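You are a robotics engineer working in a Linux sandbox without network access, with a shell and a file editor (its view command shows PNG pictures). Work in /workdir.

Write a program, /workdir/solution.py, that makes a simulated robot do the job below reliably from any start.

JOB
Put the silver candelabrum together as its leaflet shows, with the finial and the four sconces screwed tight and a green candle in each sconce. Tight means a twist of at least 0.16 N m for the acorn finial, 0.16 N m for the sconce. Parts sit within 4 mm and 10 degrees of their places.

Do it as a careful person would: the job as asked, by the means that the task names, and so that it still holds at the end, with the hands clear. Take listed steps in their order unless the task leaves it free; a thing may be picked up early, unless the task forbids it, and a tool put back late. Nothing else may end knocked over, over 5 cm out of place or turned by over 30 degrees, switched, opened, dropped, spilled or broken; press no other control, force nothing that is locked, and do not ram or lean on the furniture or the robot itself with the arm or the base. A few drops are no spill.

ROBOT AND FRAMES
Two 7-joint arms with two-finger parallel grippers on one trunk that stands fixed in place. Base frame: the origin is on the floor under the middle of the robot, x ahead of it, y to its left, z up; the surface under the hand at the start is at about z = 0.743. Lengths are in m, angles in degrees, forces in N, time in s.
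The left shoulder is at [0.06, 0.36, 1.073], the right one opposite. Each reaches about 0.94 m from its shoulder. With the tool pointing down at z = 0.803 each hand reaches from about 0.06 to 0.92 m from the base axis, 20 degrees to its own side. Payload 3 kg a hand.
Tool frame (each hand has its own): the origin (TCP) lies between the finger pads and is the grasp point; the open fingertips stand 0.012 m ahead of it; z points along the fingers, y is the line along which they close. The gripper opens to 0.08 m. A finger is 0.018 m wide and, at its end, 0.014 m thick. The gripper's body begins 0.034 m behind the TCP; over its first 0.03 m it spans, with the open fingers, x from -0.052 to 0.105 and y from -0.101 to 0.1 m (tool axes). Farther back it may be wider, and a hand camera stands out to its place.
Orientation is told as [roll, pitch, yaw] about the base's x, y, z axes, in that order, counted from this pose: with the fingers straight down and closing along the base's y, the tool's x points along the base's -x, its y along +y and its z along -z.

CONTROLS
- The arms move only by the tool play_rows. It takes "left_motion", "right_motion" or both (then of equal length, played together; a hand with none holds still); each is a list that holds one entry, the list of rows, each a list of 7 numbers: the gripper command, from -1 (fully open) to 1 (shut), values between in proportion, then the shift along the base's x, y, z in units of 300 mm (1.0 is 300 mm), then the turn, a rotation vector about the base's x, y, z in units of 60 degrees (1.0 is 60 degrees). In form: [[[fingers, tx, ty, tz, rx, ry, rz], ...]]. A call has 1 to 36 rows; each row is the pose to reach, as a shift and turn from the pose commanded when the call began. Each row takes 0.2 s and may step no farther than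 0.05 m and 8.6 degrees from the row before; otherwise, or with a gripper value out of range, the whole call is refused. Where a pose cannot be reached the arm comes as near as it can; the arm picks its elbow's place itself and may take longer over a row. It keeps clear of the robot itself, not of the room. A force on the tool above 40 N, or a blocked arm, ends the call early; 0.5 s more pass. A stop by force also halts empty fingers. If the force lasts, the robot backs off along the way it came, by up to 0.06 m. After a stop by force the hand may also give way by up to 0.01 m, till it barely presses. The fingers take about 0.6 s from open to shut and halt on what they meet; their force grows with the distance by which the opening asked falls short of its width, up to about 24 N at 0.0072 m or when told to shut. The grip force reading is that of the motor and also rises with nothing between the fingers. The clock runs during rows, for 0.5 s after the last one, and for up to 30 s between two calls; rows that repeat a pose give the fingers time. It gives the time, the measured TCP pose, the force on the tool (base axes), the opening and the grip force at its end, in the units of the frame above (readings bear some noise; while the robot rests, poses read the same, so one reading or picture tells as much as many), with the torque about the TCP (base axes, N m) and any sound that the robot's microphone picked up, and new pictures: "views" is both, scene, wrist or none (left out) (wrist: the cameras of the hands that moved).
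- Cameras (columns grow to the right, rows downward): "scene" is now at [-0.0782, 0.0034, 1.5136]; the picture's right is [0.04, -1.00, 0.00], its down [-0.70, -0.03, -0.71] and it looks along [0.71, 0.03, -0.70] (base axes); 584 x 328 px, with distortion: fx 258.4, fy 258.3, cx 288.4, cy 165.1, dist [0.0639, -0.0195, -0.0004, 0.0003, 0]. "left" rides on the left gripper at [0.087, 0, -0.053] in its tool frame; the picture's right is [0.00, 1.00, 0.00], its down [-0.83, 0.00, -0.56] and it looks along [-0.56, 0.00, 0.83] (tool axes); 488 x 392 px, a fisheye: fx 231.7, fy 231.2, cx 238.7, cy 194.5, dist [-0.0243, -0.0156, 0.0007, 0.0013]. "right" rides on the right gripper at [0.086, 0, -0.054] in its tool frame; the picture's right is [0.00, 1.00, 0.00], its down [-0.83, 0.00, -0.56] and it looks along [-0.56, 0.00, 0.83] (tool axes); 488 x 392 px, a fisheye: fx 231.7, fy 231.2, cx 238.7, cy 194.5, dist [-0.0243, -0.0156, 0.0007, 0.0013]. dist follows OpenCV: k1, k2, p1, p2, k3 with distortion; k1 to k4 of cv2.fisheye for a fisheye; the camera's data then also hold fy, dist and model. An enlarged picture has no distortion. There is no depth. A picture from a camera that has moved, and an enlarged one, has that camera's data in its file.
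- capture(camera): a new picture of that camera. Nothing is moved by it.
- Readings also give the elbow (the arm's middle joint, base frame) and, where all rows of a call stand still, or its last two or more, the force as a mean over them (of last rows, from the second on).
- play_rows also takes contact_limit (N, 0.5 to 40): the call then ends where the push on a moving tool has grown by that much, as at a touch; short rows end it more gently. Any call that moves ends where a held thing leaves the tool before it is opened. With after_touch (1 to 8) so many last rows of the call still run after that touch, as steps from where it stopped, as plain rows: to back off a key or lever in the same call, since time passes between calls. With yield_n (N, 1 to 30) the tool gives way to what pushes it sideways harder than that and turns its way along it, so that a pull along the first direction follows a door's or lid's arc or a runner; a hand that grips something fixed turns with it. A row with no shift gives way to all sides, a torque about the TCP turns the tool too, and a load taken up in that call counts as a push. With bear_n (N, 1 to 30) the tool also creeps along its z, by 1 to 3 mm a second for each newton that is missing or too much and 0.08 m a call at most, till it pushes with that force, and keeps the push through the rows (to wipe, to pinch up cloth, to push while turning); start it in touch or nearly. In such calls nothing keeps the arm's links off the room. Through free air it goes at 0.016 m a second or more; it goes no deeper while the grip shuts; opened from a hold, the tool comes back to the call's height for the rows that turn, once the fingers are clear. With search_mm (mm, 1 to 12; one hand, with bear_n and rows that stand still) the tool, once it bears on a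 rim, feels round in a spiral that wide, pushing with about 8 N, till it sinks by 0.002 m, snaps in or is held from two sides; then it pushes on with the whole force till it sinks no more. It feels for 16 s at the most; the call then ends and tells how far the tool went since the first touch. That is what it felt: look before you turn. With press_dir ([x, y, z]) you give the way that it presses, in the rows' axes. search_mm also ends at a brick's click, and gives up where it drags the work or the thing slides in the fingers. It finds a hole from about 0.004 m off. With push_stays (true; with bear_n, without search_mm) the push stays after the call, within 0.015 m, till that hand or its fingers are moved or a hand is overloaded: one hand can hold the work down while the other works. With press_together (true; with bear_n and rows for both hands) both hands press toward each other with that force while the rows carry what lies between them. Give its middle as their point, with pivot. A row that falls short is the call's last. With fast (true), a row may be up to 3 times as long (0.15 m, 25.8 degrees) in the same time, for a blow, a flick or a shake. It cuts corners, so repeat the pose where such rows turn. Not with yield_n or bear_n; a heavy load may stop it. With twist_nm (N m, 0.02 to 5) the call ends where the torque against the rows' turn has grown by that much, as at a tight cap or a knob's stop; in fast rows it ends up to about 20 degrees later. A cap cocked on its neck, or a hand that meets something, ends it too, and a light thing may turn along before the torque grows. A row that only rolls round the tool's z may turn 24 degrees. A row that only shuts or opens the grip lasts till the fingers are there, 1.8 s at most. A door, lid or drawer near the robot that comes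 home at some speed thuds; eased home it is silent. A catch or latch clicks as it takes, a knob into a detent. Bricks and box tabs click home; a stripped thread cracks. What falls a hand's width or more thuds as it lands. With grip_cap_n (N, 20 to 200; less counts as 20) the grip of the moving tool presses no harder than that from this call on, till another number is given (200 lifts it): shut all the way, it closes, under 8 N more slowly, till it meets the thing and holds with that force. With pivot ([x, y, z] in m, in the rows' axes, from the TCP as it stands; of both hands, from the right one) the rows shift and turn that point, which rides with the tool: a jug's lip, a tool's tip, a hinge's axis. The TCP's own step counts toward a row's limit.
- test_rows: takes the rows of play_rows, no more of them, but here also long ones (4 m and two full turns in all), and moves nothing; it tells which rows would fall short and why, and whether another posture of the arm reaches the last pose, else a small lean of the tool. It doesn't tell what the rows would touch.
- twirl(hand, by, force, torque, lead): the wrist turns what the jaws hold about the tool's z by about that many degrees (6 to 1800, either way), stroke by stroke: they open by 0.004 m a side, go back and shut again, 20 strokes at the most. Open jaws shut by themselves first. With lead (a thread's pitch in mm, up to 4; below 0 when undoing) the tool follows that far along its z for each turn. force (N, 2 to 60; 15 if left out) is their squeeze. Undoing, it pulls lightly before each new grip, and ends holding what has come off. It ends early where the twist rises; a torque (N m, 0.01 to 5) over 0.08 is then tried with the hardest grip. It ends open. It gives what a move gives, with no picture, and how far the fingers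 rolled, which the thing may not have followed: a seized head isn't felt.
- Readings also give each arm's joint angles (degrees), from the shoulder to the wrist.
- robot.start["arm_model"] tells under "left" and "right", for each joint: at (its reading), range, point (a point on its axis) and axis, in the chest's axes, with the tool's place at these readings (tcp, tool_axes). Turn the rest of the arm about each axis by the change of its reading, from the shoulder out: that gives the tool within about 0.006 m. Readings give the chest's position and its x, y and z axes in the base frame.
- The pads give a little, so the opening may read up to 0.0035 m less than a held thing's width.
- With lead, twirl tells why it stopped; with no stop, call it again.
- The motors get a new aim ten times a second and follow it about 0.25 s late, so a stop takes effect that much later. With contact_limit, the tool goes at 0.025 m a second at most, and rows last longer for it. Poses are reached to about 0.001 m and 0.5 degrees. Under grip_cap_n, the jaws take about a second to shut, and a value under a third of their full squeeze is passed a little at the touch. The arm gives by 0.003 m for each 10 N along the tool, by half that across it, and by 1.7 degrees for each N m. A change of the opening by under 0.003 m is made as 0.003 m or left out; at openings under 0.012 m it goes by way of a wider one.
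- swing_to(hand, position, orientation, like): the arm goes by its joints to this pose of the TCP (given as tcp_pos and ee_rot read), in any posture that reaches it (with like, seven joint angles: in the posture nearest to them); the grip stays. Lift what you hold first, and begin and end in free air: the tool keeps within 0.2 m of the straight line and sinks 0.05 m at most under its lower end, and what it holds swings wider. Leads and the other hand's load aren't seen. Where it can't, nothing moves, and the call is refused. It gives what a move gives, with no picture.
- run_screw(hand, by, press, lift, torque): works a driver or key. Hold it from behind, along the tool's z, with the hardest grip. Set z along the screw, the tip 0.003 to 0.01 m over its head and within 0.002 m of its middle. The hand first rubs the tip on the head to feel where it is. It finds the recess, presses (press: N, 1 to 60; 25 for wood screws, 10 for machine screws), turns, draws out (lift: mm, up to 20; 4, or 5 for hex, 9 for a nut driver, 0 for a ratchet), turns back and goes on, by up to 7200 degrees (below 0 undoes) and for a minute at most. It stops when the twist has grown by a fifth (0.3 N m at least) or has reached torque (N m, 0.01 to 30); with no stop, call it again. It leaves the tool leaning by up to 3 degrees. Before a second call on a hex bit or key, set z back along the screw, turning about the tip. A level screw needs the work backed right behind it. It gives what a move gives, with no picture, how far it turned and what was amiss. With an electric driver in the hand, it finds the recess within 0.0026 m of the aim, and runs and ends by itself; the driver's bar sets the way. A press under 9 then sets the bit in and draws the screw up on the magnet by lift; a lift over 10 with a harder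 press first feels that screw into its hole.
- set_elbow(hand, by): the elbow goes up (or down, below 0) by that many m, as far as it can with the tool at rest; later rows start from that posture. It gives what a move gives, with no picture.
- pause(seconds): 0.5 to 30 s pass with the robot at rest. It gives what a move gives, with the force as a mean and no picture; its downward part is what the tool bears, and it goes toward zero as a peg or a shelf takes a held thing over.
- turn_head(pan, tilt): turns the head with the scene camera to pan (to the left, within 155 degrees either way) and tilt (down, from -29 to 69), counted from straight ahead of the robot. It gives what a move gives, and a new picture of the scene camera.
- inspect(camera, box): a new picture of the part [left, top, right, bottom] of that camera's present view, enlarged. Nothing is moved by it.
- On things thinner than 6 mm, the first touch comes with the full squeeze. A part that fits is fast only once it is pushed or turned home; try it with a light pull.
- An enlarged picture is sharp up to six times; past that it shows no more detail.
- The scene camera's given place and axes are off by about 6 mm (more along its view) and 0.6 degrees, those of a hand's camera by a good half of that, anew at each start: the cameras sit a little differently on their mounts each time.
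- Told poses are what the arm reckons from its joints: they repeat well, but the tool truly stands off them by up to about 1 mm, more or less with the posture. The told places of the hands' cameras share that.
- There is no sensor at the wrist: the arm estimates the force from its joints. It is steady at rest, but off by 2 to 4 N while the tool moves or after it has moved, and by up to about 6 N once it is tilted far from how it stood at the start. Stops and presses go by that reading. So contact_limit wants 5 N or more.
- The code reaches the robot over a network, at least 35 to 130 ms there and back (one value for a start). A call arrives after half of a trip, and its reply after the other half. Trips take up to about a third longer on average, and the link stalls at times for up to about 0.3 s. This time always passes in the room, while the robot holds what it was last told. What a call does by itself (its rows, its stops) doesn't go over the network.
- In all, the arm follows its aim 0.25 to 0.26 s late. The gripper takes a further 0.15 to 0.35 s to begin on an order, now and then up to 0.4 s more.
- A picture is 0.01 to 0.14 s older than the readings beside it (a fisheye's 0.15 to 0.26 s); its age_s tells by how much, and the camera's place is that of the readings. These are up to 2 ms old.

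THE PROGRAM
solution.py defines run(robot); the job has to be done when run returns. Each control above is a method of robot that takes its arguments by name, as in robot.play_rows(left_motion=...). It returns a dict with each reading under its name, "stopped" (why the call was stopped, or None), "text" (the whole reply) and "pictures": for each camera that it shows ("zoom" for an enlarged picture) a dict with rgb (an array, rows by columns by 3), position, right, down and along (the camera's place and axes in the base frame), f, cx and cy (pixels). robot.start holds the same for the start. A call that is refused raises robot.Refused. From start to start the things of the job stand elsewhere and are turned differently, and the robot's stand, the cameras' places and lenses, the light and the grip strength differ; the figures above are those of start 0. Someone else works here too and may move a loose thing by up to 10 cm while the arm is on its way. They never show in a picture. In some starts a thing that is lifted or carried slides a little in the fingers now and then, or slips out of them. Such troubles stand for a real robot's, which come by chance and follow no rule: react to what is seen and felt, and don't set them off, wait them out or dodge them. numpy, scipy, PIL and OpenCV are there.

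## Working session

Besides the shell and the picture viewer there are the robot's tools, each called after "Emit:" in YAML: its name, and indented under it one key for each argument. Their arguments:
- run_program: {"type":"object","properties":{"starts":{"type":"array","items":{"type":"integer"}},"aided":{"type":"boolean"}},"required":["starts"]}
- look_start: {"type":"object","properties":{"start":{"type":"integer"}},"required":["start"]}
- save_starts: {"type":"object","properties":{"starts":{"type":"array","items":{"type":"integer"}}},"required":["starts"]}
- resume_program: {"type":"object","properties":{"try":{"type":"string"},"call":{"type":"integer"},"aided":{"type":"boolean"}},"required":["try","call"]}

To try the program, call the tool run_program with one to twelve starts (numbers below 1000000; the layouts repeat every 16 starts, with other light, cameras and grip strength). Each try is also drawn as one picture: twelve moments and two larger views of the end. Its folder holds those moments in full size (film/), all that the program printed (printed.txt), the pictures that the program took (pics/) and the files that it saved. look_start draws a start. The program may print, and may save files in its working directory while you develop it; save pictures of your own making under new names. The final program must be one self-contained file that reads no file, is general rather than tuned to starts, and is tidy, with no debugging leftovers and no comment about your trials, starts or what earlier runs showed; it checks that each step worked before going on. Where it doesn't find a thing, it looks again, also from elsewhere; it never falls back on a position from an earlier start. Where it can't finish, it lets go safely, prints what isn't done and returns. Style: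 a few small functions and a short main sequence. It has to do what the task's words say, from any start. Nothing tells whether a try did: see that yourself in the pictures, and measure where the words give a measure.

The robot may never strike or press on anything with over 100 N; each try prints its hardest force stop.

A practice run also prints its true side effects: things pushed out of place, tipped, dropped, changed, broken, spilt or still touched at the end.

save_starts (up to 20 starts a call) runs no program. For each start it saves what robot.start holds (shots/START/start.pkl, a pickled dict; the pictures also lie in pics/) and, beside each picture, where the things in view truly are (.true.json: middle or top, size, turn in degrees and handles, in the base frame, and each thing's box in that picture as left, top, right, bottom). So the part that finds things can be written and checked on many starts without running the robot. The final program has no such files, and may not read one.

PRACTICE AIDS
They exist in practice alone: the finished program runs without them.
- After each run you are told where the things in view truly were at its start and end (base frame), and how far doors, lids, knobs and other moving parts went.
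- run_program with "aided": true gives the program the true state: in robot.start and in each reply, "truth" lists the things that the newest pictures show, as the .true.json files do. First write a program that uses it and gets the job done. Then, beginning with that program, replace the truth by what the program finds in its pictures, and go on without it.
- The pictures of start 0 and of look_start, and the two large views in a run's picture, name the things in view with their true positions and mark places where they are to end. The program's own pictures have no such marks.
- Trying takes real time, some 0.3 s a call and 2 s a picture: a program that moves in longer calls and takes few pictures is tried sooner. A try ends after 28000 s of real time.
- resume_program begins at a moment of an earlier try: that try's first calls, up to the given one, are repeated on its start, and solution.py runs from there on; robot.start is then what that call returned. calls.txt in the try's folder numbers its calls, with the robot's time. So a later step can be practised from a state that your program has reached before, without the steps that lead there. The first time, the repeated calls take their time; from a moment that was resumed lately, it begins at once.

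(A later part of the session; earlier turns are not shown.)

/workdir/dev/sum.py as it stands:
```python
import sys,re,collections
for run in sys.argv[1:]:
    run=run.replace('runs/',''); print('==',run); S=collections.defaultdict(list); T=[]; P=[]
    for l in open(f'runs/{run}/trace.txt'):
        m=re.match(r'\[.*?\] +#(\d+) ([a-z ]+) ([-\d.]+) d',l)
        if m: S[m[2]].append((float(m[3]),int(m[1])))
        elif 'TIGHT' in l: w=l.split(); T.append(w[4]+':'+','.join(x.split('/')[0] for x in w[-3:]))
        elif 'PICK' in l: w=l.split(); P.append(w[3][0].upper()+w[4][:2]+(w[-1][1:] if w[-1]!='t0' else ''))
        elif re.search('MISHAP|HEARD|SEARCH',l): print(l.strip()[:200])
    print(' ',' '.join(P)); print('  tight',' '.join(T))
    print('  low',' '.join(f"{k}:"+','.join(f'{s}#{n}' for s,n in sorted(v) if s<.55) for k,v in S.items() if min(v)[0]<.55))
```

Emit:
run_program:
  starts: [0,2,4,5,6,7,8,9,10,11]
  aided: true

```text
start 0: the program ran to its end; ended at 1516 s after 781 calls; force stops 0; side effects: none; picture: runs/028_start0/film.png
truly, at the start (base frame, m): candelabrum foot middle [0.712, 0.133, 0.813], turned -82.0 degrees; baluster stem middle [0.649, 0.259, 0.778], turned -79.0 degrees; four-armed branch middle [0.778, 0.331, 0.765], turned -103.0 degrees; drip pan middle [0.63, 0.018, 0.748], turned -75.0 degrees; green candle middle [0.597, -0.184, 0.798], turned -86.0 degrees; drip pan middle [0.705, 0.007, 0.748], turned -101.0 degrees; green candle middle [0.657, -0.18, 0.798], turned -86.0 degrees; drip pan middle [0.776, 0.0, 0.748], turned -82.0 degrees; green candle middle [0.717, -0.176, 0.798], turned -86.0 degrees; drip pan middle [0.868, 0.027, 0.748], turned -94.0 degrees; green candle middle [0.777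, -0.172, 0.798], turned -86.0 degrees; acorn finial middle [0.627, 0.372, 0.762], turned -104.0 degrees; sconce middle [0.565, 0.003, 0.762], turned -106.0 degrees; sconce middle [0.725, -0.109, 0.762], turned -74.0 degrees; sconce middle [0.776, -0.072, 0.762], turned -53.0 degrees; sconce middle [0.866, -0.075, 0.762], turned -72.0 degrees
truly, at the end (base frame, m): candelabrum foot middle [0.666, -0.424, 0.813], turned -130.0 degrees; baluster stem middle [0.667, -0.424, 0.808], turned -133.0 degrees; four-armed branch middle [0.666, -0.424, 0.865], turned -130.0 degrees; drip pan middle [0.674, -0.507, 0.884], turned -122.0 degrees; green candle middle [0.66, -0.339, 0.946], turned -98.0 degrees; drip pan middle [0.75, -0.417, 0.884], turned -74.0 degrees; green candle middle [0.582, -0.431, 0.946], turned -113.0 degrees; drip pan middle [0.582, -0.43, 0.884], turned -58.0 degrees; green candle middle [0.674, -0.508, 0.946], turned -121.0 degrees; drip pan middle [0.659, -0.339, 0.884], turned -67.0 degrees; green candle middle [0.751, -0.417, 0.946], turned -53.0 degrees; acorn finial middle [0.666, -0.424, 0.892], turned 170.0 degrees; sconce middle [0.751, -0.417, 0.899], turned -146.0 degrees; sconce middle [0.659, -0.339, 0.899], turned -176.0 degrees; sconce middle [0.673, -0.508, 0.899], turned -115.0 degrees; sconce middle [0.582, -0.431, 0.899], turned -97.0 degrees
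Setback: the fingers missed the sconce
Setback: the hand met something over the sconce
The candelabrum is complete.

start 2: the program ran to its end; ended at 1716 s after 821 calls; force stops 0; side effects: none; picture: runs/028_start2/film.png
truly, at the start (base frame, m): candelabrum foot middle [0.759, 0.094, 0.806], turned -75.0 degrees; baluster stem middle [0.636, 0.208, 0.771], turned -94.0 degrees; four-armed branch middle [0.812, 0.285, 0.758], turned -102.0 degrees; drip pan middle [0.654, -0.039, 0.741], turned -88.0 degrees; green candle middle [0.625, -0.182, 0.791], turned -94.0 degrees; drip pan middle [0.611, 0.092, 0.741], turned -123.0 degrees; green candle middle [0.685, -0.186, 0.791], turned -94.0 degrees; drip pan middle [0.729, -0.043, 0.741], turned -91.0 degrees; green candle middle [0.745, -0.19, 0.791], turned -94.0 degrees; drip pan middle [0.831, -0.029, 0.741], turned -120.0 degrees; green candle middle [0.804, -0.194, 0.791], turned -94.0 degrees; acorn finial middle [0.589, 0.296, 0.755], turned -114.0 degrees; sconce middle [0.605, -0.099, 0.755], turned -108.0 degrees; sconce middle [0.651, 0.021, 0.755], turned -111.0 degrees; sconce middle [0.733, -0.112, 0.755], turned -108.0 degrees; sconce middle [0.923, -0.138, 0.755], turned -120.0 degrees
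truly, at the end (base frame, m): candelabrum foot middle [0.668, -0.475, 0.806], turned -112.0 degrees; baluster stem middle [0.667, -0.475, 0.801], turned -171.0 degrees; four-armed branch middle [0.668, -0.475, 0.858], turned 158.0 degrees; drip pan middle [0.591, -0.507, 0.877], turned 165.0 degrees; green candle middle [0.701, -0.553, 0.94], turned -78.0 degrees; drip pan middle [0.747, -0.442, 0.877], turned -119.0 degrees; green candle middle [0.635, -0.396, 0.94], turned -109.0 degrees; drip pan middle [0.702, -0.552, 0.877], turned -56.0 degrees; green candle middle [0.591, -0.508, 0.94], turned -72.0 degrees; drip pan middle [0.635, -0.397, 0.877], turned -175.0 degrees; green candle middle [0.747, -0.441, 0.94], turned -86.0 degrees; acorn finial middle [0.668, -0.475, 0.885], turned 141.0 degrees; sconce middle [0.701, -0.553, 0.893], turned -125.0 degrees; sconce middle [0.746, -0.441, 0.893], turned -166.0 degrees; sconce middle [0.59, -0.508, 0.893], turned -62.0 degrees; sconce middle [0.635, -0.397, 0.893], turned 81.0 degrees
Setback: the fingers missed the pan
Setback: the sconce does not go on
Setback: the sconce has slipped
The candelabrum is complete.

start 4: the program ran to its end; ended at 1405 s after 704 calls; force stops 0; side effects: none; picture: runs/028_start4/film.png
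truly, at the start (base frame, m): candelabrum foot middle [0.729, -0.003, 0.801], turned -107.0 degrees; baluster stem middle [0.653, 0.151, 0.766], turned -119.0 degrees; four-armed branch middle [0.829, 0.211, 0.753], turned -117.0 degrees; drip pan middle [0.598, 0.013, 0.736], turned -109.0 degrees; green candle middle [0.574, -0.258, 0.786], turned -103.0 degrees; drip pan middle [0.709, -0.119, 0.736], turned -91.0 degrees; green candle middle [0.633, -0.271, 0.786], turned -103.0 degrees; drip pan middle [0.784, -0.129, 0.736], turned -96.0 degrees; green candle middle [0.691, -0.284, 0.786], turned -103.0 degrees; drip pan middle [0.872, -0.02, 0.736], turned -123.0 degrees; green candle middle [0.75, -0.298, 0.786], turned -103.0 degrees; acorn finial middle [0.665, 0.234, 0.75], turned -77.0 degrees; sconce middle [0.594, -0.181, 0.75], turned -80.0 degrees; sconce middle [0.672, -0.176, 0.75], turned -109.0 degrees; sconce middle [0.797, -0.2, 0.75], turned -78.0 degrees; sconce middle [0.856, -0.209, 0.75], turned -77.0 degrees
truly, at the end (base frame, m): candelabrum foot middle [0.6, -0.592, 0.801], turned -141.0 degrees; baluster stem middle [0.599, -0.592, 0.796], turned 136.0 degrees; four-armed branch middle [0.6, -0.592, 0.853], turned 129.0 degrees; drip pan middle [0.684, -0.602, 0.872], turned -167.0 degrees; green candle middle [0.609, -0.507, 0.935], turned -137.0 degrees; drip pan middle [0.591, -0.675, 0.872], turned -149.0 degrees; green candle middle [0.516, -0.583, 0.935], turned -135.0 degrees; drip pan middle [0.516, -0.582, 0.872], turned 154.0 degrees; green candle middle [0.591, -0.676, 0.935], turned -143.0 degrees; drip pan middle [0.609, -0.508, 0.872], turned 141.0 degrees; green candle middle [0.685, -0.601, 0.935], turned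 -128.0 degrees; acorn finial middle [0.6, -0.592, 0.88], turned -174.0 degrees; sconce middle [0.591, -0.676, 0.888], turned -55.0 degrees; sconce middle [0.515, -0.583, 0.888], turned -64.0 degrees; sconce middle [0.684, -0.601, 0.888], turned -122.0 degrees; sconce middle [0.609, -0.507, 0.888], turned -107.0 degrees
Setback: the rod is not seen where it is expected
The candelabrum is complete.

start 5: the program ran to its end; ended at 1440 s after 720 calls; force stops 0; side effects: none; picture: runs/028_start5/film.png
truly, at the start (base frame, m): candelabrum foot middle [0.781, 0.106, 0.813], turned -93.0 degrees; baluster stem middle [0.623, 0.203, 0.777], turned -84.0 degrees; four-armed branch middle [0.786, 0.299, 0.764], turned -80.0 degrees; drip pan middle [0.639, -0.085, 0.747], turned -100.0 degrees; green candle middle [0.643, -0.182, 0.797], turned -83.0 degrees; drip pan middle [0.646, 0.068, 0.747], turned -54.0 degrees; green candle middle [0.703, -0.174, 0.797], turned -83.0 degrees; drip pan middle [0.722, -0.014, 0.747], turned -88.0 degrees; green candle middle [0.762, -0.166, 0.797], turned -83.0 degrees; drip pan middle [0.832, -0.031, 0.747], turned -121.0 degrees; green candle middle [0.822, -0.159, 0.797], turned -83.0 degrees; acorn finial middle [0.677, 0.253, 0.761], turned -85.0 degrees; sconce middle [0.573, -0.009, 0.761], turned -54.0 degrees; sconce middle [0.717, -0.096, 0.761], turned -94.0 degrees; sconce middle [0.814, -0.1, 0.761], turned -84.0 degrees; sconce middle [0.902, -0.115, 0.761], turned -87.0 degrees
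truly, at the end (base frame, m): candelabrum foot middle [0.66, -0.446, 0.813], turned -136.0 degrees; baluster stem middle [0.66, -0.446, 0.807], turned -126.0 degrees; four-armed branch middle [0.66, -0.446, 0.864], turned 135.0 degrees; drip pan middle [0.576, -0.445, 0.883], turned -76.0 degrees; green candle middle [0.745, -0.446, 0.946], turned -118.0 degrees; drip pan middle [0.744, -0.445, 0.883], turned -74.0 degrees; green candle middle [0.66, -0.53, 0.946], turned -123.0 degrees; drip pan middle [0.661, -0.53, 0.883], turned -57.0 degrees; green candle middle [0.575, -0.446, 0.946], turned -103.0 degrees; drip pan middle [0.66, -0.362, 0.883], turned -164.0 degrees; green candle middle [0.66, -0.361, 0.946], turned -96.0 degrees; acorn finial middle [0.66, -0.446, 0.891], turned -163.0 degrees; sconce middle [0.745, -0.445, 0.899], turned -106.0 degrees; sconce middle [0.66, -0.53, 0.899], turned -54.0 degrees; sconce middle [0.575, -0.446, 0.899], turned -174.0 degrees; sconce middle [0.66, -0.361, 0.899], turned -90.0 degrees
Setback: the foot has slipped
The candelabrum is complete.

start 6: the program ran to its end; ended at 1688 s after 788 calls; force stops 0; side effects: none; picture: runs/028_start6/film.png
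truly, at the start (base frame, m): candelabrum foot middle [0.541, -0.497, 0.801], turned -123.0 degrees; baluster stem middle [0.633, -0.36, 0.765], turned -143.0 degrees; four-armed branch middle [0.751, -0.432, 0.752], turned -125.0 degrees; drip pan middle [0.385, -0.525, 0.735], turned -111.0 degrees; green candle middle [0.295, -0.618, 0.785], turned -141.0 degrees; drip pan middle [0.434, -0.578, 0.735], turned -137.0 degrees; green candle middle [0.332, -0.665, 0.785], turned -141.0 degrees; drip pan middle [0.485, -0.628, 0.735], turned -129.0 degrees; green candle middle [0.37, -0.712, 0.785], turned -141.0 degrees; drip pan middle [0.594, -0.64, 0.735], turned -122.0 degrees; green candle middle [0.407, -0.758, 0.785], turned -141.0 degrees; acorn finial middle [0.65, -0.265, 0.749], turned -129.0 degrees; sconce middle [0.331, -0.475, 0.749], turned -120.0 degrees; sconce middle [0.365, -0.603, 0.749], turned -130.0 degrees; sconce middle [0.454, -0.69, 0.749], turned -140.0 degrees; sconce middle [0.515, -0.787, 0.749], turned -127.0 degrees
truly, at the end (base frame, m): candelabrum foot middle [0.018, -0.89, 0.801], turned 172.0 degrees; baluster stem middle [0.018, -0.89, 0.795], turned 105.0 degrees; four-armed branch middle [0.018, -0.89, 0.852], turned 177.0 degrees; drip pan middle [0.081, -0.834, 0.871], turned -130.0 degrees; green candle middle [-0.046, -0.947, 0.934], turned 163.0 degrees; drip pan middle [0.074, -0.953, 0.871], turned 153.0 degrees; drip pan middle [-0.044, -0.946, 0.871], turned 94.0 degrees; drip pan middle [-0.038, -0.826, 0.871], turned 167.0 degrees; acorn finial middle [0.018, -0.89, 0.879], turned 102.0 degrees; sconce middle [0.074, -0.953, 0.887], turned 161.0 degrees; sconce middle [-0.045, -0.946, 0.887], turned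 -119.0 degrees; sconce middle [0.082, -0.833, 0.887], turned -105.0 degrees; sconce middle [-0.038, -0.826, 0.887], turned 175.0 degrees; candle block middle [0.351, -0.688, 0.743], turned -141.0 degrees
Setback: the branch has slipped
Setback: the branch does not go on
Setback: the stem is not seen where it is expected
Setback: the branch does not go on
Setback: the finial has slipped
The candelabrum is complete.

start 7: the program ran to its end; ended at 1284 s after 643 calls; force stops 0; side effects: none; picture: runs/028_start7/film.png
truly, at the start (base frame, m): candelabrum foot middle [0.774, 0.027, 0.816], turned -107.0 degrees; baluster stem middle [0.634, 0.063, 0.78], turned -59.0 degrees; four-armed branch middle [0.831, 0.248, 0.767], turned -97.0 degrees; drip pan middle [0.627, -0.077, 0.75], turned -97.0 degrees; green candle middle [0.603, -0.226, 0.8], turned -96.0 degrees; drip pan middle [0.698, -0.081, 0.75], turned -93.0 degrees; green candle middle [0.663, -0.232, 0.8], turned -96.0 degrees; drip pan middle [0.789, -0.096, 0.75], turned -94.0 degrees; green candle middle [0.722, -0.238, 0.8], turned -96.0 degrees; drip pan middle [0.865, -0.101, 0.75], turned -102.0 degrees; green candle middle [0.782, -0.245, 0.8], turned -96.0 degrees; acorn finial middle [0.726, 0.14, 0.764], turned -124.0 degrees; sconce middle [0.558, -0.069, 0.764], turned -125.0 degrees; sconce middle [0.586, -0.136, 0.764], turned -89.0 degrees; sconce middle [0.704, -0.14, 0.764], turned -76.0 degrees; sconce middle [0.823, -0.166, 0.764], turned -84.0 degrees
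truly, at the end (base frame, m): candelabrum foot middle [0.608, -0.523, 0.816], turned -147.0 degrees; baluster stem middle [0.607, -0.523, 0.81], turned -131.0 degrees; four-armed branch middle [0.608, -0.523, 0.867], turned 123.0 degrees; drip pan middle [0.591, -0.605, 0.886], turned -138.0 degrees; green candle middle [0.626, -0.44, 0.949], turned -120.0 degrees; drip pan middle [0.526, -0.505, 0.886], turned 168.0 degrees; green candle middle [0.525, -0.505, 0.949], turned -128.0 degrees; drip pan middle [0.69, -0.541, 0.886], turned -92.0 degrees; green candle middle [0.591, -0.606, 0.949], turned -127.0 degrees; drip pan middle [0.626, -0.44, 0.886], turned -136.0 degrees; green candle middle [0.691, -0.54, 0.949], turned -120.0 degrees; acorn finial middle [0.608, -0.523, 0.894], turned 164.0 degrees; sconce middle [0.59, -0.606, 0.902], turned 178.0 degrees; sconce middle [0.691, -0.54, 0.902], turned 175.0 degrees; sconce middle [0.626, -0.44, 0.902], turned -17.0 degrees; sconce middle [0.525, -0.505, 0.902], turned -126.0 degrees
Setback: the finial has slipped
The candelabrum is complete.

start 8: the program ran to its end; ended at 1330 s after 672 calls; force stops 0; side effects: none; picture: runs/028_start8/film.png
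truly, at the start (base frame, m): candelabrum foot middle [0.795, 0.034, 0.808], turned -123.0 degrees; baluster stem middle [0.693, 0.169, 0.773], turned -109.0 degrees; four-armed branch middle [0.828, 0.243, 0.76], turned -86.0 degrees; drip pan middle [0.638, -0.002, 0.743], turned -95.0 degrees; green candle middle [0.583, -0.227, 0.793], turned -102.0 degrees; drip pan middle [0.715, -0.098, 0.743], turned -89.0 degrees; green candle middle [0.642, -0.239, 0.793], turned -102.0 degrees; drip pan middle [0.792, -0.093, 0.743], turned -94.0 degrees; green candle middle [0.701, -0.252, 0.793], turned -102.0 degrees; drip pan middle [0.857, -0.097, 0.743], turned -95.0 degrees; green candle middle [0.759, -0.265, 0.793], turned -102.0 degrees; acorn finial middle [0.637, 0.193, 0.757], turned -126.0 degrees; sconce middle [0.643, -0.149, 0.757], turned -77.0 degrees; sconce middle [0.705, -0.169, 0.757], turned -82.0 degrees; sconce middle [0.776, -0.163, 0.757], turned -95.0 degrees; sconce middle [0.839, -0.159, 0.757], turned -64.0 degrees
truly, at the end (base frame, m): candelabrum foot middle [0.612, -0.497, 0.808], turned -161.0 degrees; baluster stem middle [0.611, -0.497, 0.803], turned -173.0 degrees; four-armed branch middle [0.612, -0.496, 0.86], turned -161.0 degrees; drip pan middle [0.688, -0.533, 0.879], turned -142.0 degrees; green candle middle [0.649, -0.42, 0.942], turned -126.0 degrees; drip pan middle [0.576, -0.572, 0.879], turned -135.0 degrees; green candle middle [0.536, -0.46, 0.942], turned -126.0 degrees; drip pan middle [0.536, -0.459, 0.879], turned -65.0 degrees; green candle middle [0.575, -0.573, 0.942], turned -133.0 degrees; drip pan middle [0.649, -0.42, 0.879], turned -156.0 degrees; green candle middle [0.689, -0.533, 0.942],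 turned -125.0 degrees; acorn finial middle [0.612, -0.497, 0.887], turned 155.0 degrees; sconce middle [0.535, -0.459, 0.895], turned -25.0 degrees; sconce middle [0.649, -0.42, 0.895], turned -18.0 degrees; sconce middle [0.575, -0.573, 0.895], turned -141.0 degrees; sconce middle [0.688, -0.533, 0.895], turned -100.0 degrees
The candelabrum is complete.

start 9: the program ran to its end; ended at 1448 s after 722 calls; force stops 0; side effects: none; picture: runs/028_start9/film.png
truly, at the start (base frame, m): candelabrum foot middle [0.712, 0.018, 0.805], turned -96.0 degrees; baluster stem middle [0.672, 0.164, 0.769], turned -80.0 degrees; four-armed branch middle [0.817, 0.206, 0.757], turned -101.0 degrees; drip pan middle [0.613, -0.093, 0.739], turned -128.0 degrees; green candle middle [0.546, -0.305, 0.789], turned -78.0 degrees; drip pan middle [0.7, -0.112, 0.739], turned -96.0 degrees; green candle middle [0.605, -0.292, 0.789], turned -78.0 degrees; drip pan middle [0.77, -0.131, 0.739], turned -89.0 degrees; green candle middle [0.663, -0.28, 0.789], turned -78.0 degrees; drip pan middle [0.851, -0.011, 0.739], turned -131.0 degrees; green candle middle [0.722, -0.267, 0.789], turned -78.0 degrees; acorn finial middle [0.605, 0.178, 0.753], turned -132.0 degrees; sconce middle [0.578, -0.168, 0.753], turned -98.0 degrees; sconce middle [0.673, -0.175, 0.753], turned -94.0 degrees; sconce middle [0.777, -0.196, 0.753], turned -87.0 degrees; sconce middle [0.828, -0.21, 0.753], turned -82.0 degrees
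truly, at the end (base frame, m): candelabrum foot middle [0.574, -0.602, 0.805], turned -159.0 degrees; baluster stem middle [0.573, -0.602, 0.799], turned -154.0 degrees; four-armed branch middle [0.574, -0.601, 0.856], turned 111.0 degrees; drip pan middle [0.652, -0.636, 0.875], turned 119.0 degrees; green candle middle [0.609, -0.524, 0.938], turned -101.0 degrees; drip pan middle [0.54, -0.679, 0.875], turned -164.0 degrees; green candle middle [0.497, -0.566, 0.938], turned -109.0 degrees; drip pan middle [0.608, -0.525, 0.875], turned -22.0 degrees; green candle middle [0.539, -0.678, 0.938], turned -116.0 degrees; drip pan middle [0.497, -0.567, 0.875], turned -163.0 degrees; green candle middle [0.651, -0.636, 0.938], turned -109.0 degrees; acorn finial middle [0.574, -0.602, 0.883], turned 141.0 degrees; sconce middle [0.651, -0.636, 0.891], turned 169.0 degrees; sconce middle [0.608, -0.524, 0.891], turned -54.0 degrees; sconce middle [0.496, -0.566, 0.891], turned -139.0 degrees; sconce middle [0.539, -0.679, 0.891], turned -146.0 degrees
Setback: the fingers missed the pan
Setback: the pan is not seen where it is expected
The candelabrum is complete.

start 10: the program ran to its end; ended at 1253 s after 613 calls; force stops 0; side effects: none; picture: runs/028_start10/film.png
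truly, at the start (base frame, m): candelabrum foot middle [0.727, 0.016, 0.812], turned -78.0 degrees; baluster stem middle [0.642, 0.19, 0.777], turned -80.0 degrees; four-armed branch middle [0.846, 0.21, 0.764], turned -88.0 degrees; drip pan middle [0.556, -0.075, 0.747], turned -84.0 degrees; green candle middle [0.554, -0.288, 0.797], turned -74.0 degrees; drip pan middle [0.68, -0.098, 0.747], turned -98.0 degrees; green candle middle [0.611, -0.271, 0.797], turned -74.0 degrees; drip pan middle [0.775, -0.105, 0.747], turned -95.0 degrees; green candle middle [0.669, -0.254, 0.797], turned -74.0 degrees; drip pan middle [0.861, -0.052, 0.747], turned -97.0 degrees; green candle middle [0.727, -0.237, 0.797], turned -74.0 degrees; acorn finial middle [0.579, 0.237, 0.761], turned -90.0 degrees; sconce middle [0.552, -0.146, 0.761], turned -66.0 degrees; sconce middle [0.63, -0.16, 0.761], turned -97.0 degrees; sconce middle [0.715, -0.167, 0.761], turned -95.0 degrees; sconce middle [0.795, -0.168, 0.761], turned -119.0 degrees
truly, at the end (base frame, m): candelabrum foot middle [0.6, -0.557, 0.812], turned -126.0 degrees; baluster stem middle [0.6, -0.556, 0.807], turned -139.0 degrees; four-armed branch middle [0.6, -0.556, 0.864], turned 144.0 degrees; drip pan middle [0.517, -0.569, 0.883], turned -133.0 degrees; green candle middle [0.586, -0.473, 0.946], turned -94.0 degrees; drip pan middle [0.683, -0.543, 0.883], turned 160.0 degrees; green candle middle [0.517, -0.57, 0.946], turned -102.0 degrees; drip pan middle [0.615, -0.639, 0.883], turned 147.0 degrees; green candle middle [0.614, -0.64, 0.946], turned -102.0 degrees; drip pan middle [0.586, -0.474, 0.883], turned -57.0 degrees; green candle middle [0.684, -0.542, 0.946], turned -95.0 degrees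; acorn finial middle [0.6, -0.557, 0.891], turned 177.0 degrees; sconce middle [0.684, -0.543, 0.899], turned -118.0 degrees; sconce middle [0.614, -0.64, 0.899], turned -91.0 degrees; sconce middle [0.586, -0.473, 0.899], turned -49.0 degrees; sconce middle [0.516, -0.57, 0.899], turned -159.0 degrees
The candelabrum is complete.

start 11: the program ran to its end; ended at 1335 s after 678 calls; force stops 0; side effects: none; picture: runs/028_start11/film.png
truly, at the start (base frame, m): candelabrum foot middle [0.776, -0.011, 0.809], turned -101.0 degrees; baluster stem middle [0.589, 0.034, 0.773], turned -73.0 degrees; four-armed branch middle [0.837, 0.168, 0.76], turned -99.0 degrees; drip pan middle [0.635, -0.05, 0.743], turned -96.0 degrees; green candle middle [0.64, -0.275, 0.793], turned -95.0 degrees; drip pan middle [0.688, -0.132, 0.743], turned -84.0 degrees; green candle middle [0.7, -0.281, 0.793], turned -95.0 degrees; drip pan middle [0.775, -0.132, 0.743], turned -130.0 degrees; green candle middle [0.76, -0.287, 0.793], turned -95.0 degrees; drip pan middle [0.895, -0.104, 0.743], turned -73.0 degrees; green candle middle [0.819, -0.292, 0.793], turned -95.0 degrees; acorn finial middle [0.716, 0.107, 0.757], turned -102.0 degrees; sconce middle [0.547, -0.175, 0.757], turned -93.0 degrees; sconce middle [0.676, -0.194, 0.757], turned -71.0 degrees; sconce middle [0.762, -0.211, 0.757], turned -117.0 degrees; sconce middle [0.858, -0.213, 0.757], turned -113.0 degrees
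truly, at the end (base frame, m): candelabrum foot middle [0.589, -0.548, 0.809], turned -147.0 degrees; baluster stem middle [0.588, -0.548, 0.803], turned -137.0 degrees; four-armed branch middle [0.589, -0.548, 0.86], turned 122.0 degrees; drip pan middle [0.672, -0.567, 0.879], turned -116.0 degrees; green candle middle [0.608, -0.466, 0.942], turned -112.0 degrees; drip pan middle [0.57, -0.63, 0.879], turned -152.0 degrees; green candle middle [0.506, -0.53, 0.942], turned -127.0 degrees; drip pan middle [0.507, -0.53, 0.879], turned 121.0 degrees; green candle middle [0.57, -0.631, 0.942], turned -88.0 degrees; drip pan middle [0.607, -0.467, 0.879], turned -109.0 degrees; green candle middle [0.672, -0.567, 0.942], turned -126.0 degrees; acorn finial middle [0.589, -0.548, 0.887], turned -165.0 degrees; sconce middle [0.672, -0.567, 0.895], turned -171.0 degrees; sconce middle [0.57, -0.631, 0.895], turned -36.0 degrees; sconce middle [0.506, -0.53, 0.895], turned -69.0 degrees; sconce middle [0.607, -0.466, 0.895], turned -175.0 degrees
The candelabrum is complete.
```

```bash
cd /workdir && ls runs/028_start0 | head -20 && python3 dev/sum.py runs/028*
```

```text
calls.txt
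film
film.png
joints.txt
log.pkl
pics
printed.txt
solution.py
trace.txt
== 028_start0
[520 1020s] MISHAP the fingers missed the sconce
[625 1224s] MISHAP the hand met something over the sconce
  Rfo10 Lst Rst Lbr Rbr Lfi Rfi Rpa Rpa Rpa10 Rpa Lpa45 Rpa Rsc Rsc Rsc20 Rsc Rsc10 Rsc Lsc50 Rsc Rca8 Rca8 Rca8 Rca
  tight -58:0.17,0.23,0.37 -29:0.06,0.25,0.38 -29:0.11,0.29,0.32 -29:0.02,0.18,0.28 -28:0.14,0.26,0.35
  low foot:0.46#14,0.54#13 sconce:0.06#62,0.07#51,0.17#44,0.21#52,0.21#63,0.23#53
== 028_start10
[154 345s]   SEARCH ['the right tool went since the first touch: [0.0004, -0.0007, -0.0035]', 'stopped in row 8 (right hand): it sank and bears again, or is held from two sides; the commanded pose is 
  Rfo Lst Rst Lbr10 Rbr Rfi Rpa Rpa Rpa Rpa35 Rpa Rsc Rsc Rsc Rsc Rca8 Rca8 Rca8 Rca
  tight -35:0.12,0.26,0.31 -29:0.24,0.12,0.40 -23:0.04,0.20,0.31 -36:0.02,0.21,0.36 -23:0.12,0.29,0.35
  low foot:0.52#14 branch:0.49#19
== 028_start11
  Rfo Rst Lbr10 Rbr Lfi Rfi Rpa Rpa Rpa Rpa35 Rpa Rsc Rsc Rsc Rsc10 Rsc Rca Rca Rca8 Rca
  tight -24:0.09,0.20,0.23 -64:0.14,0.27,0.49 -71:0.07,0.18,0.21 -28:0.15,0.29,0.40 -23:0.13,0.23,0.28
  low rod:0.51#16
== 028_start2
[338 713s] MISHAP the fingers missed the pan
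[446 944s]   SEARCH ['the right tool went since the first touch: [-0.0022, -0.0101, -0.0002]']
[446 944s] MISHAP the sconce does not go on
[489 1046s]   SEARCH ['the right tool went since the first touch: [0.0084, -0.0066, -0.0044]']
[658 1392s] MISHAP the sconce has slipped
  Rfo20 Lst Rst Lbr Rbr Lfi Rfi Rpa Rpa Rpa Rpa20 Rpa Rpa Rsc Rsc Rsc Rsc Rca Rca10 Rca Rsc50 Rsc Rsc Rca Rca Rca Rca
  tight -46:-0.06,0.21,0.27 -28:0.15,0.27,0.43 -11:0.08,0.29,0.34 -36:0.10,0.29,0.47 -40:0.16,0.30,0.42
  low foot:0.5#14 pan:0.1#41,0.12#42,0.54#57 sconce:0.06#54,0.06#69,0.23#55,0.25#70
== 028_start4
[62 138s] MISHAP the rod is not seen where it is expected
  Rfo Rst Rst Lbr Rbr Lfi Rfi Rpa Rpa Rpa Rpa40 Rpa Rsc Rsc Rsc Rsc10 Rsc Rca8 Rca8 Rca8 Rca
  tight -58:0.17,0.26,0.29 -53:0.07,0.27,0.26 -24:0.05,0.31,0.23 -23:0.03,0.18,0.32 -23:0.04,0.20,0.38
  low stem:0.08#23,0.13#22,0.52#29 rod:0.16#16,0.16#17,0.44#25 sconce:0.15#53
== 028_start5
[35 78s] MISHAP the foot has slipped
  Rfo28 Rfo20 Rst Lbr Rbr Lfi Rfi Rpa Rpa Rpa Lpa28 Rpa Rsc Rsc Rsc Rca Rca10 Rca10 Rsc35 Rsc Rca Rca Rca Rca
  tight -35:0.11,0.20,0.21 -35:0.22,0.14,0.36 -24:0.04,0.20,0.32 -23:0.01,0.20,0.32 -24:0.04,0.23,0.34
  low foot:0.49#19 sconce:0.52#52
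== 028_start6
[91 210s]   HEARD thud
[91 210s] MISHAP the branch has slipped
[131 306s]   SEARCH ['the right tool went since the first touch: [0.0001, -0.0005, 0.0]', 'stopped in row 8 (right hand): it sank and bears again, or is held from two sides; the commanded pose is now 
[131 306s] MISHAP the branch does not go on
[174 406s] MISHAP the stem is not seen where it is expected
[219 529s]   SEARCH ['the right tool went since the first touch: [0.0024, 0.0003, 0.0011]']
[219 529s] MISHAP the branch does not go on
[279 670s]   HEARD thud
[279 670s] MISHAP the finial has slipped
  Rfo Rst Rbr Rbr Rbr Rbr Rbr Rfi Rfi Rpa Rpa Rpa Rpa Rsc Rsc Rsc20 Rsc Rsc Rca8 Rca8 Rca8 Rca
  tight -34:0.16,0.28,0.49 -23:0.04,0.22,0.22 -23:0.10,0.21,0.28 -29:0.11,0.19,0.20 -28:0.12,0.34,0.39
  low foot:0.51#14 stem:0.16#35,0.38#34,0.54#17 branch:0.1#23,0.1#40,0.11#48,0.12#31,0.15#49,0.19#32,0.22#41,0.23#24 finial:0.15#58,0.27#59 hub:0.43#61 pan:0.49#75,0.5#77 sconce:0.48#87
== 028_start7
[121 275s]   SEARCH ['the right tool went since the first touch: [0.0006, 0.0009, -0.0001]']
[138 306s] MISHAP the finial has slipped
  Rfo10 Rst Lbr Rbr Lfi Rfi Rpa Rpa Rpa Rpa20 Rpa Rsc Rsc Rsc Rsc Rca8 Rca8 Rca8 Rca
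  tight -52:0.04,0.21,0.35 -28:0.05,0.24,0.47 -22:-0.08,0.19,0.21 -29:0.07,0.41,0.30 -28:0.11,0.26,0.45
  low foot:0.47#14 finial:0.05#27,0.28#28
== 028_start8
  Rfo20 Lst Rst Lbr Rbr Lfi Rfi Rpa Rpa Rpa Rsc20 Rpa20 Rpa Rsc Rsc Rsc Rsc Rca8 Rca8 Rca8 Rca
  tight -34:0.04,0.19,0.19 -29:0.10,0.18,0.19 -29:0.09,0.26,0.25 -29:0.12,0.29,0.42 -29:0.08,0.21,0.22
  low foot:0.48#14 sconce:0.14#35
== 028_start9
[273 550s] MISHAP the fingers missed the pan
[465 946s]   SEARCH ['the right tool went since the first touch: [-0.0067, -0.0099, -0.0002]']
[516 1056s]   SEARCH ['the right tool went since the first touch: [-0.0053, 0.0021, -0.0001]', 'stopped in row 8 (right hand): it sank and bears again, or is held from two sides; the commanded pose is
[566 1147s] MISHAP the pan is not seen where it is expected
  Rfo Lst Rst Lbr Rbr Rfi Rpa Rpa Rpa Rpa35 Rpa Rsc Rpa20 Rpa Rsc Rsc Rsc Rsc Rsc Rca8 Rca8 Rca8 Rca
  tight -57:-0.02,0.17,0.27 -28:0.16,0.31,0.53 -24:0.04,0.18,0.41 -28:0.17,0.33,0.51 -23:0.05,0.22,0.40
  low rod:0.52#17 pan:0.07#55,0.08#36,0.09#37,0.13#54 sconce:0.06#60,0.26#61
```

View /workdir/runs/028_start6/film.png

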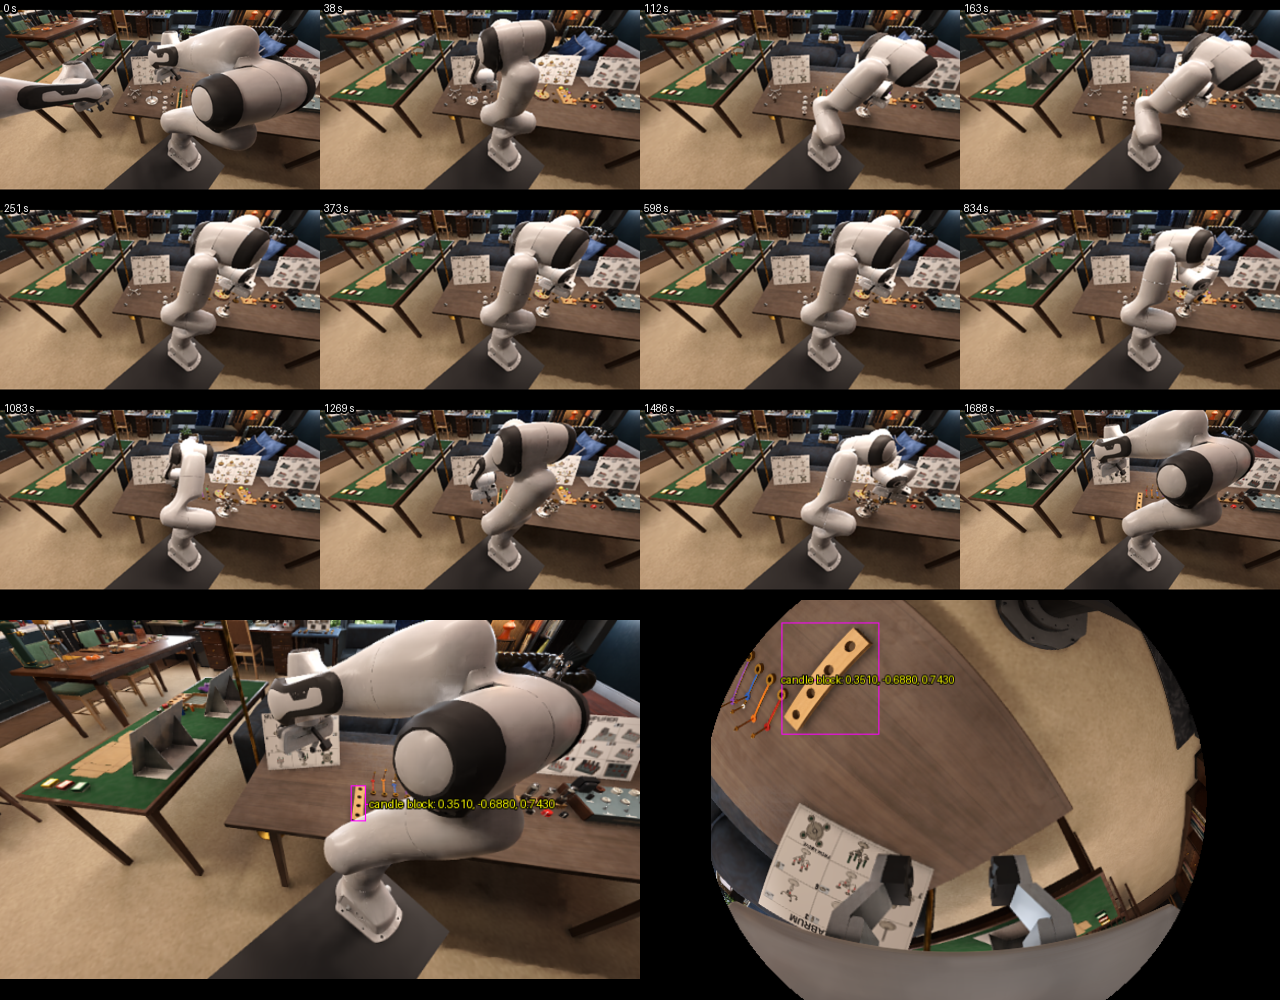

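```bash
cd /workdir && ctx(){ awk -v a=$2 -v b=$3 '{n=substr($1,2)+0; if(n>=a&&n<=b) print}' runs/$1/trace.txt | cut -c1-230; }; echo s0; ctx 028_start0 505 560; ctx 028_start0 612 665; echo s2; ctx 028_start2 328 375; ctx 028_start2 428 492
```

```text
s0
[514 1009s]   #46 sconce 0.84 d [0.4 0.2 0. ] 0.0 err [-0.4 -0.3  0.5] tilt 0
[514 1009s] PICK right sconce [ 0.711 -0.015  0.772] y-3 t0
[520 1020s] MISHAP the fingers missed the sconce
[532 1035s] SURVEY 0.7435 [0.743] 16 sc[ 0.725 -0.109] sc[ 0.784 -0.015] ca[ 0.776 -0.171] ca[ 0.717 -0.175] ca[ 0.598 -0.183] ca[ 0.658 -0.179]
[534 1047s]   #51 sconce 0.07 d [ 0.2  2.5 -1.1] 0.0 err [-91.8  79.4   2.4] tilt 0
[537 1050s]   #52 sconce 0.21 d [-0.3  0.   2. ] 0.0 err [-92.2  76.9   5.5] tilt 0
[542 1062s]   #53 sconce 0.23 d [1.1 0.9 0. ] 0.0 err [1.  0.9 0.5] tilt 0
[547 1069s]   #54 sconce 0.86 d [0.1 0.1 0. ] 0.0 err [0.  0.2 0.5] tilt 0
[547 1069s] PICK right sconce [ 0.784 -0.015  0.772] y177 t10
[555 1086s] SPOT [0.712 0.009 0.744]
[615 1204s] TIGHT sconce -29 [ 0.8  0.4 83.4] -0.01/29.1 0.04/30.2 0.00/29.0 -0.02/30.2 0.01/28.8 -0.05/28.8 0.01/28.8 0.02/28.8 0.18/28.8 0.28/28.8
[623 1220s]   #57 sconce 0.83 d [-1.7 -0.9  6.6] 0.0 err [-2.1 -0.8  7.1] tilt 0
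[623 1220s] PICK left sconce [ 0.722 -0.106  0.772] y170 t50
[625 1224s]   SHORT left [ 0.722 -0.106  0.778] [-0.9  2.2 35.8] [-0.1 -0.3  0.3] [163.6, -98.7, -104.1, 78.0, -125.2, 29.5, -142.0]
[625 1224s] MISHAP the hand met something over the sconce
[639 1245s] SURVEY 0.7435 [0.743] 16 sc[ 0.725 -0.109] ca[ 0.776 -0.171] ca[ 0.716 -0.175] ca[ 0.597 -0.183] ca[ 0.657 -0.179]
[641 1257s]   #62 sconce 0.06 d [1.3 3.  1.3] 0.0 err [-89.2  81.9   5.9] tilt 0
[643 1258s]   #63 sconce 0.21 d [-1.8 -1.1  2. ] 0.0 err [76.8 90.8  5.5] tilt 0
[647 1267s]   #64 sconce 0.82 d [ 0.2 -0.9  0. ] 0.0 err [ 0.3 -0.5  0.5] tilt 0
[647 1267s] PICK right sconce [ 0.725 -0.109  0.772] y84 t0
[656 1284s]   #65 pan 0.67 d [-1.8 -0.5  0. ] 0.0 err [-0.2  0.4  0.5] tilt 0
[660 1293s] INSERT sconce [ 0.4 -0.2  0.2] [-0.8, 0.8, 0.2] w 28.8
s2
[332 701s]   #36 pan 0.81 d [-0.1 -0.2  0. ] 0.0 err [-0.5 -0.2  0.7] tilt 0
[332 701s] PICK right pan [0.617 0.119 0.75 ] y25 t0
[338 713s] MISHAP the fingers missed the pan
[348 728s] SURVEY 0.7367 [0.736] 16 pa[0.694 0.113] sc[ 0.733 -0.113] sc[ 0.605 -0.099] sc[0.65 0.02] sc[ 0.922 -0.138] ca[ 0.803 -0.193] ca[ 0.744 -0.189] ca[ 0.684 -0.185] ca[ 0.625 -0.182]
[350 745s]   #41 pan 0.10 d [ 2.5  0.1 -0.8] 0.0 err [-112.8   28.7   -0.1] tilt 0
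[352 747s]   #42 pan 0.12 d [-2.6  3.5  2. ] 0.0 err [-117.9   32.1    2.7] tilt 0
[356 756s]   #43 pan 0.84 d [-1.3  0.7  0. ] 0.0 err [-1.   0.1  0.7] tilt 0
[356 756s] PICK right pan [0.693 0.114 0.75 ] y-14 t0
[366 776s]   #44 stud 0.71 d [-1.7  0.4  0. ] 0.0 
[370 786s] INSERT pan [ 0.3  0.1 -0.2] [0.4, 1.3, -0.2] w 46.0
[374 792s]   #45 pan 0.65 d [ 0.7 -0.3 -0.4] 0.0 err [-0.2  0.6  0.3] tilt 0
[431 903s]   #48 sconce 0.78 d [-0.   1.3  0. ] 0.0 err [-0.1  1.2  0.7] tilt 0
[431 903s] PICK right sconce [ 0.605 -0.098  0.765] y-63 t0
[440 924s]   #49 pan 0.65 d [-0.5  1.5  0. ] 0.0 err [-0.2 -0.3  0.7] tilt 0
[444 932s]   STOP play_rows ose now lies on the row's line, as far along as the tool got [-1.7, 0.9, 0.4] [0.9, 3.2, -0.6]
[444 932s]   SHORT right [ 0.693 -0.525  0.906] [-0.3 -0.5 16.3] [-0.2 -0.   0.1] [8.8, 30.4, -26.5, 102.5, 17.6, 50.7, -11.4]
[446 944s]   SEARCH ['the right tool went since the first touch: [-0.0022, -0.0101, -0.0002]']
[446 944s] MISHAP the sconce does not go on
[446 944s] INSERT sconce [ -2.1 -10.9  16.1] [8.2, -0.9, 1.3] w 28.1
[447 945s] SPOT [ 0.634 -0.688  0.737]
[448 948s]   SHORT right [ 0.691 -0.536  0.952] [-3.7  1.5 -5.1] [-0.1  0.6 -0.7] [8.5, 27.6, -27.1, 102.8, 15.9, 52.9, -10.1]
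[453 962s]   STOP play_rows ose now lies on the row's line, as far along as the tool got [-0.3, 1.1, 0.4] [-1.2, 1.8, -1.4]
[453 962s]   SHORT right [ 0.633 -0.688  0.765] [ 0.6 -0.8 17.1] [-0.2  0.1  0.2] [-7.7, 46.8, -24.1, 98.9, 28.3, 40.1, -15.7]
[466 981s] SURVEY 0.7367 [0.736] 16 sc[ 0.733 -0.112] sc[ 0.635 -0.691] sc[ 0.923 -0.138] ca[ 0.805 -0.194] ca[ 0.744 -0.19 ] ca[ 0.684 -0.185] ca[ 0.625 -0.182]
[468 994s]   #54 sconce 0.06 d [ 4.   0.8 -1.8] 0.0 err [ -37.5 -111.6    1.9] tilt 0
[470 995s]   #55 sconce 0.23 d [-0.2 -0.1  2. ] 0.0 err [ -41.7 -112.5    5.7] tilt 0
[474 1003s]   #56 sconce 0.71 d [-0.9  1.4  0. ] 0.0 err [-0.6  0.9  0.7] tilt 0
[474 1003s] PICK right sconce [ 0.634 -0.689  0.765] y7 t0
[483 1020s]   #57 pan 0.54 d [0.7 0.2 0. ] 0.0 err [0.2 0.9 0.7] tilt 0
[487 1029s]   STOP play_rows ose now lies on the row's line, as far along as the tool got [-1.1, 2.2, -1.0] [0.6, 1.5, -1.4]
[487 1029s]   SHORT right [ 0.697 -0.542  0.906] [-0.6  0.   4.8] [-0.5  0.1 -0.2] [5.8, 32.4, -24.8, 100.5, 17.9, 50.9, 8.3]
[489 1046s]   SEARCH ['the right tool went since the first touch: [0.0084, -0.0066, -0.0044]']
[489 1046s] INSERT sconce [ 7.6 -6.5 -0.2] [-4.8, 2.1, 4.1] w 29.6
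```

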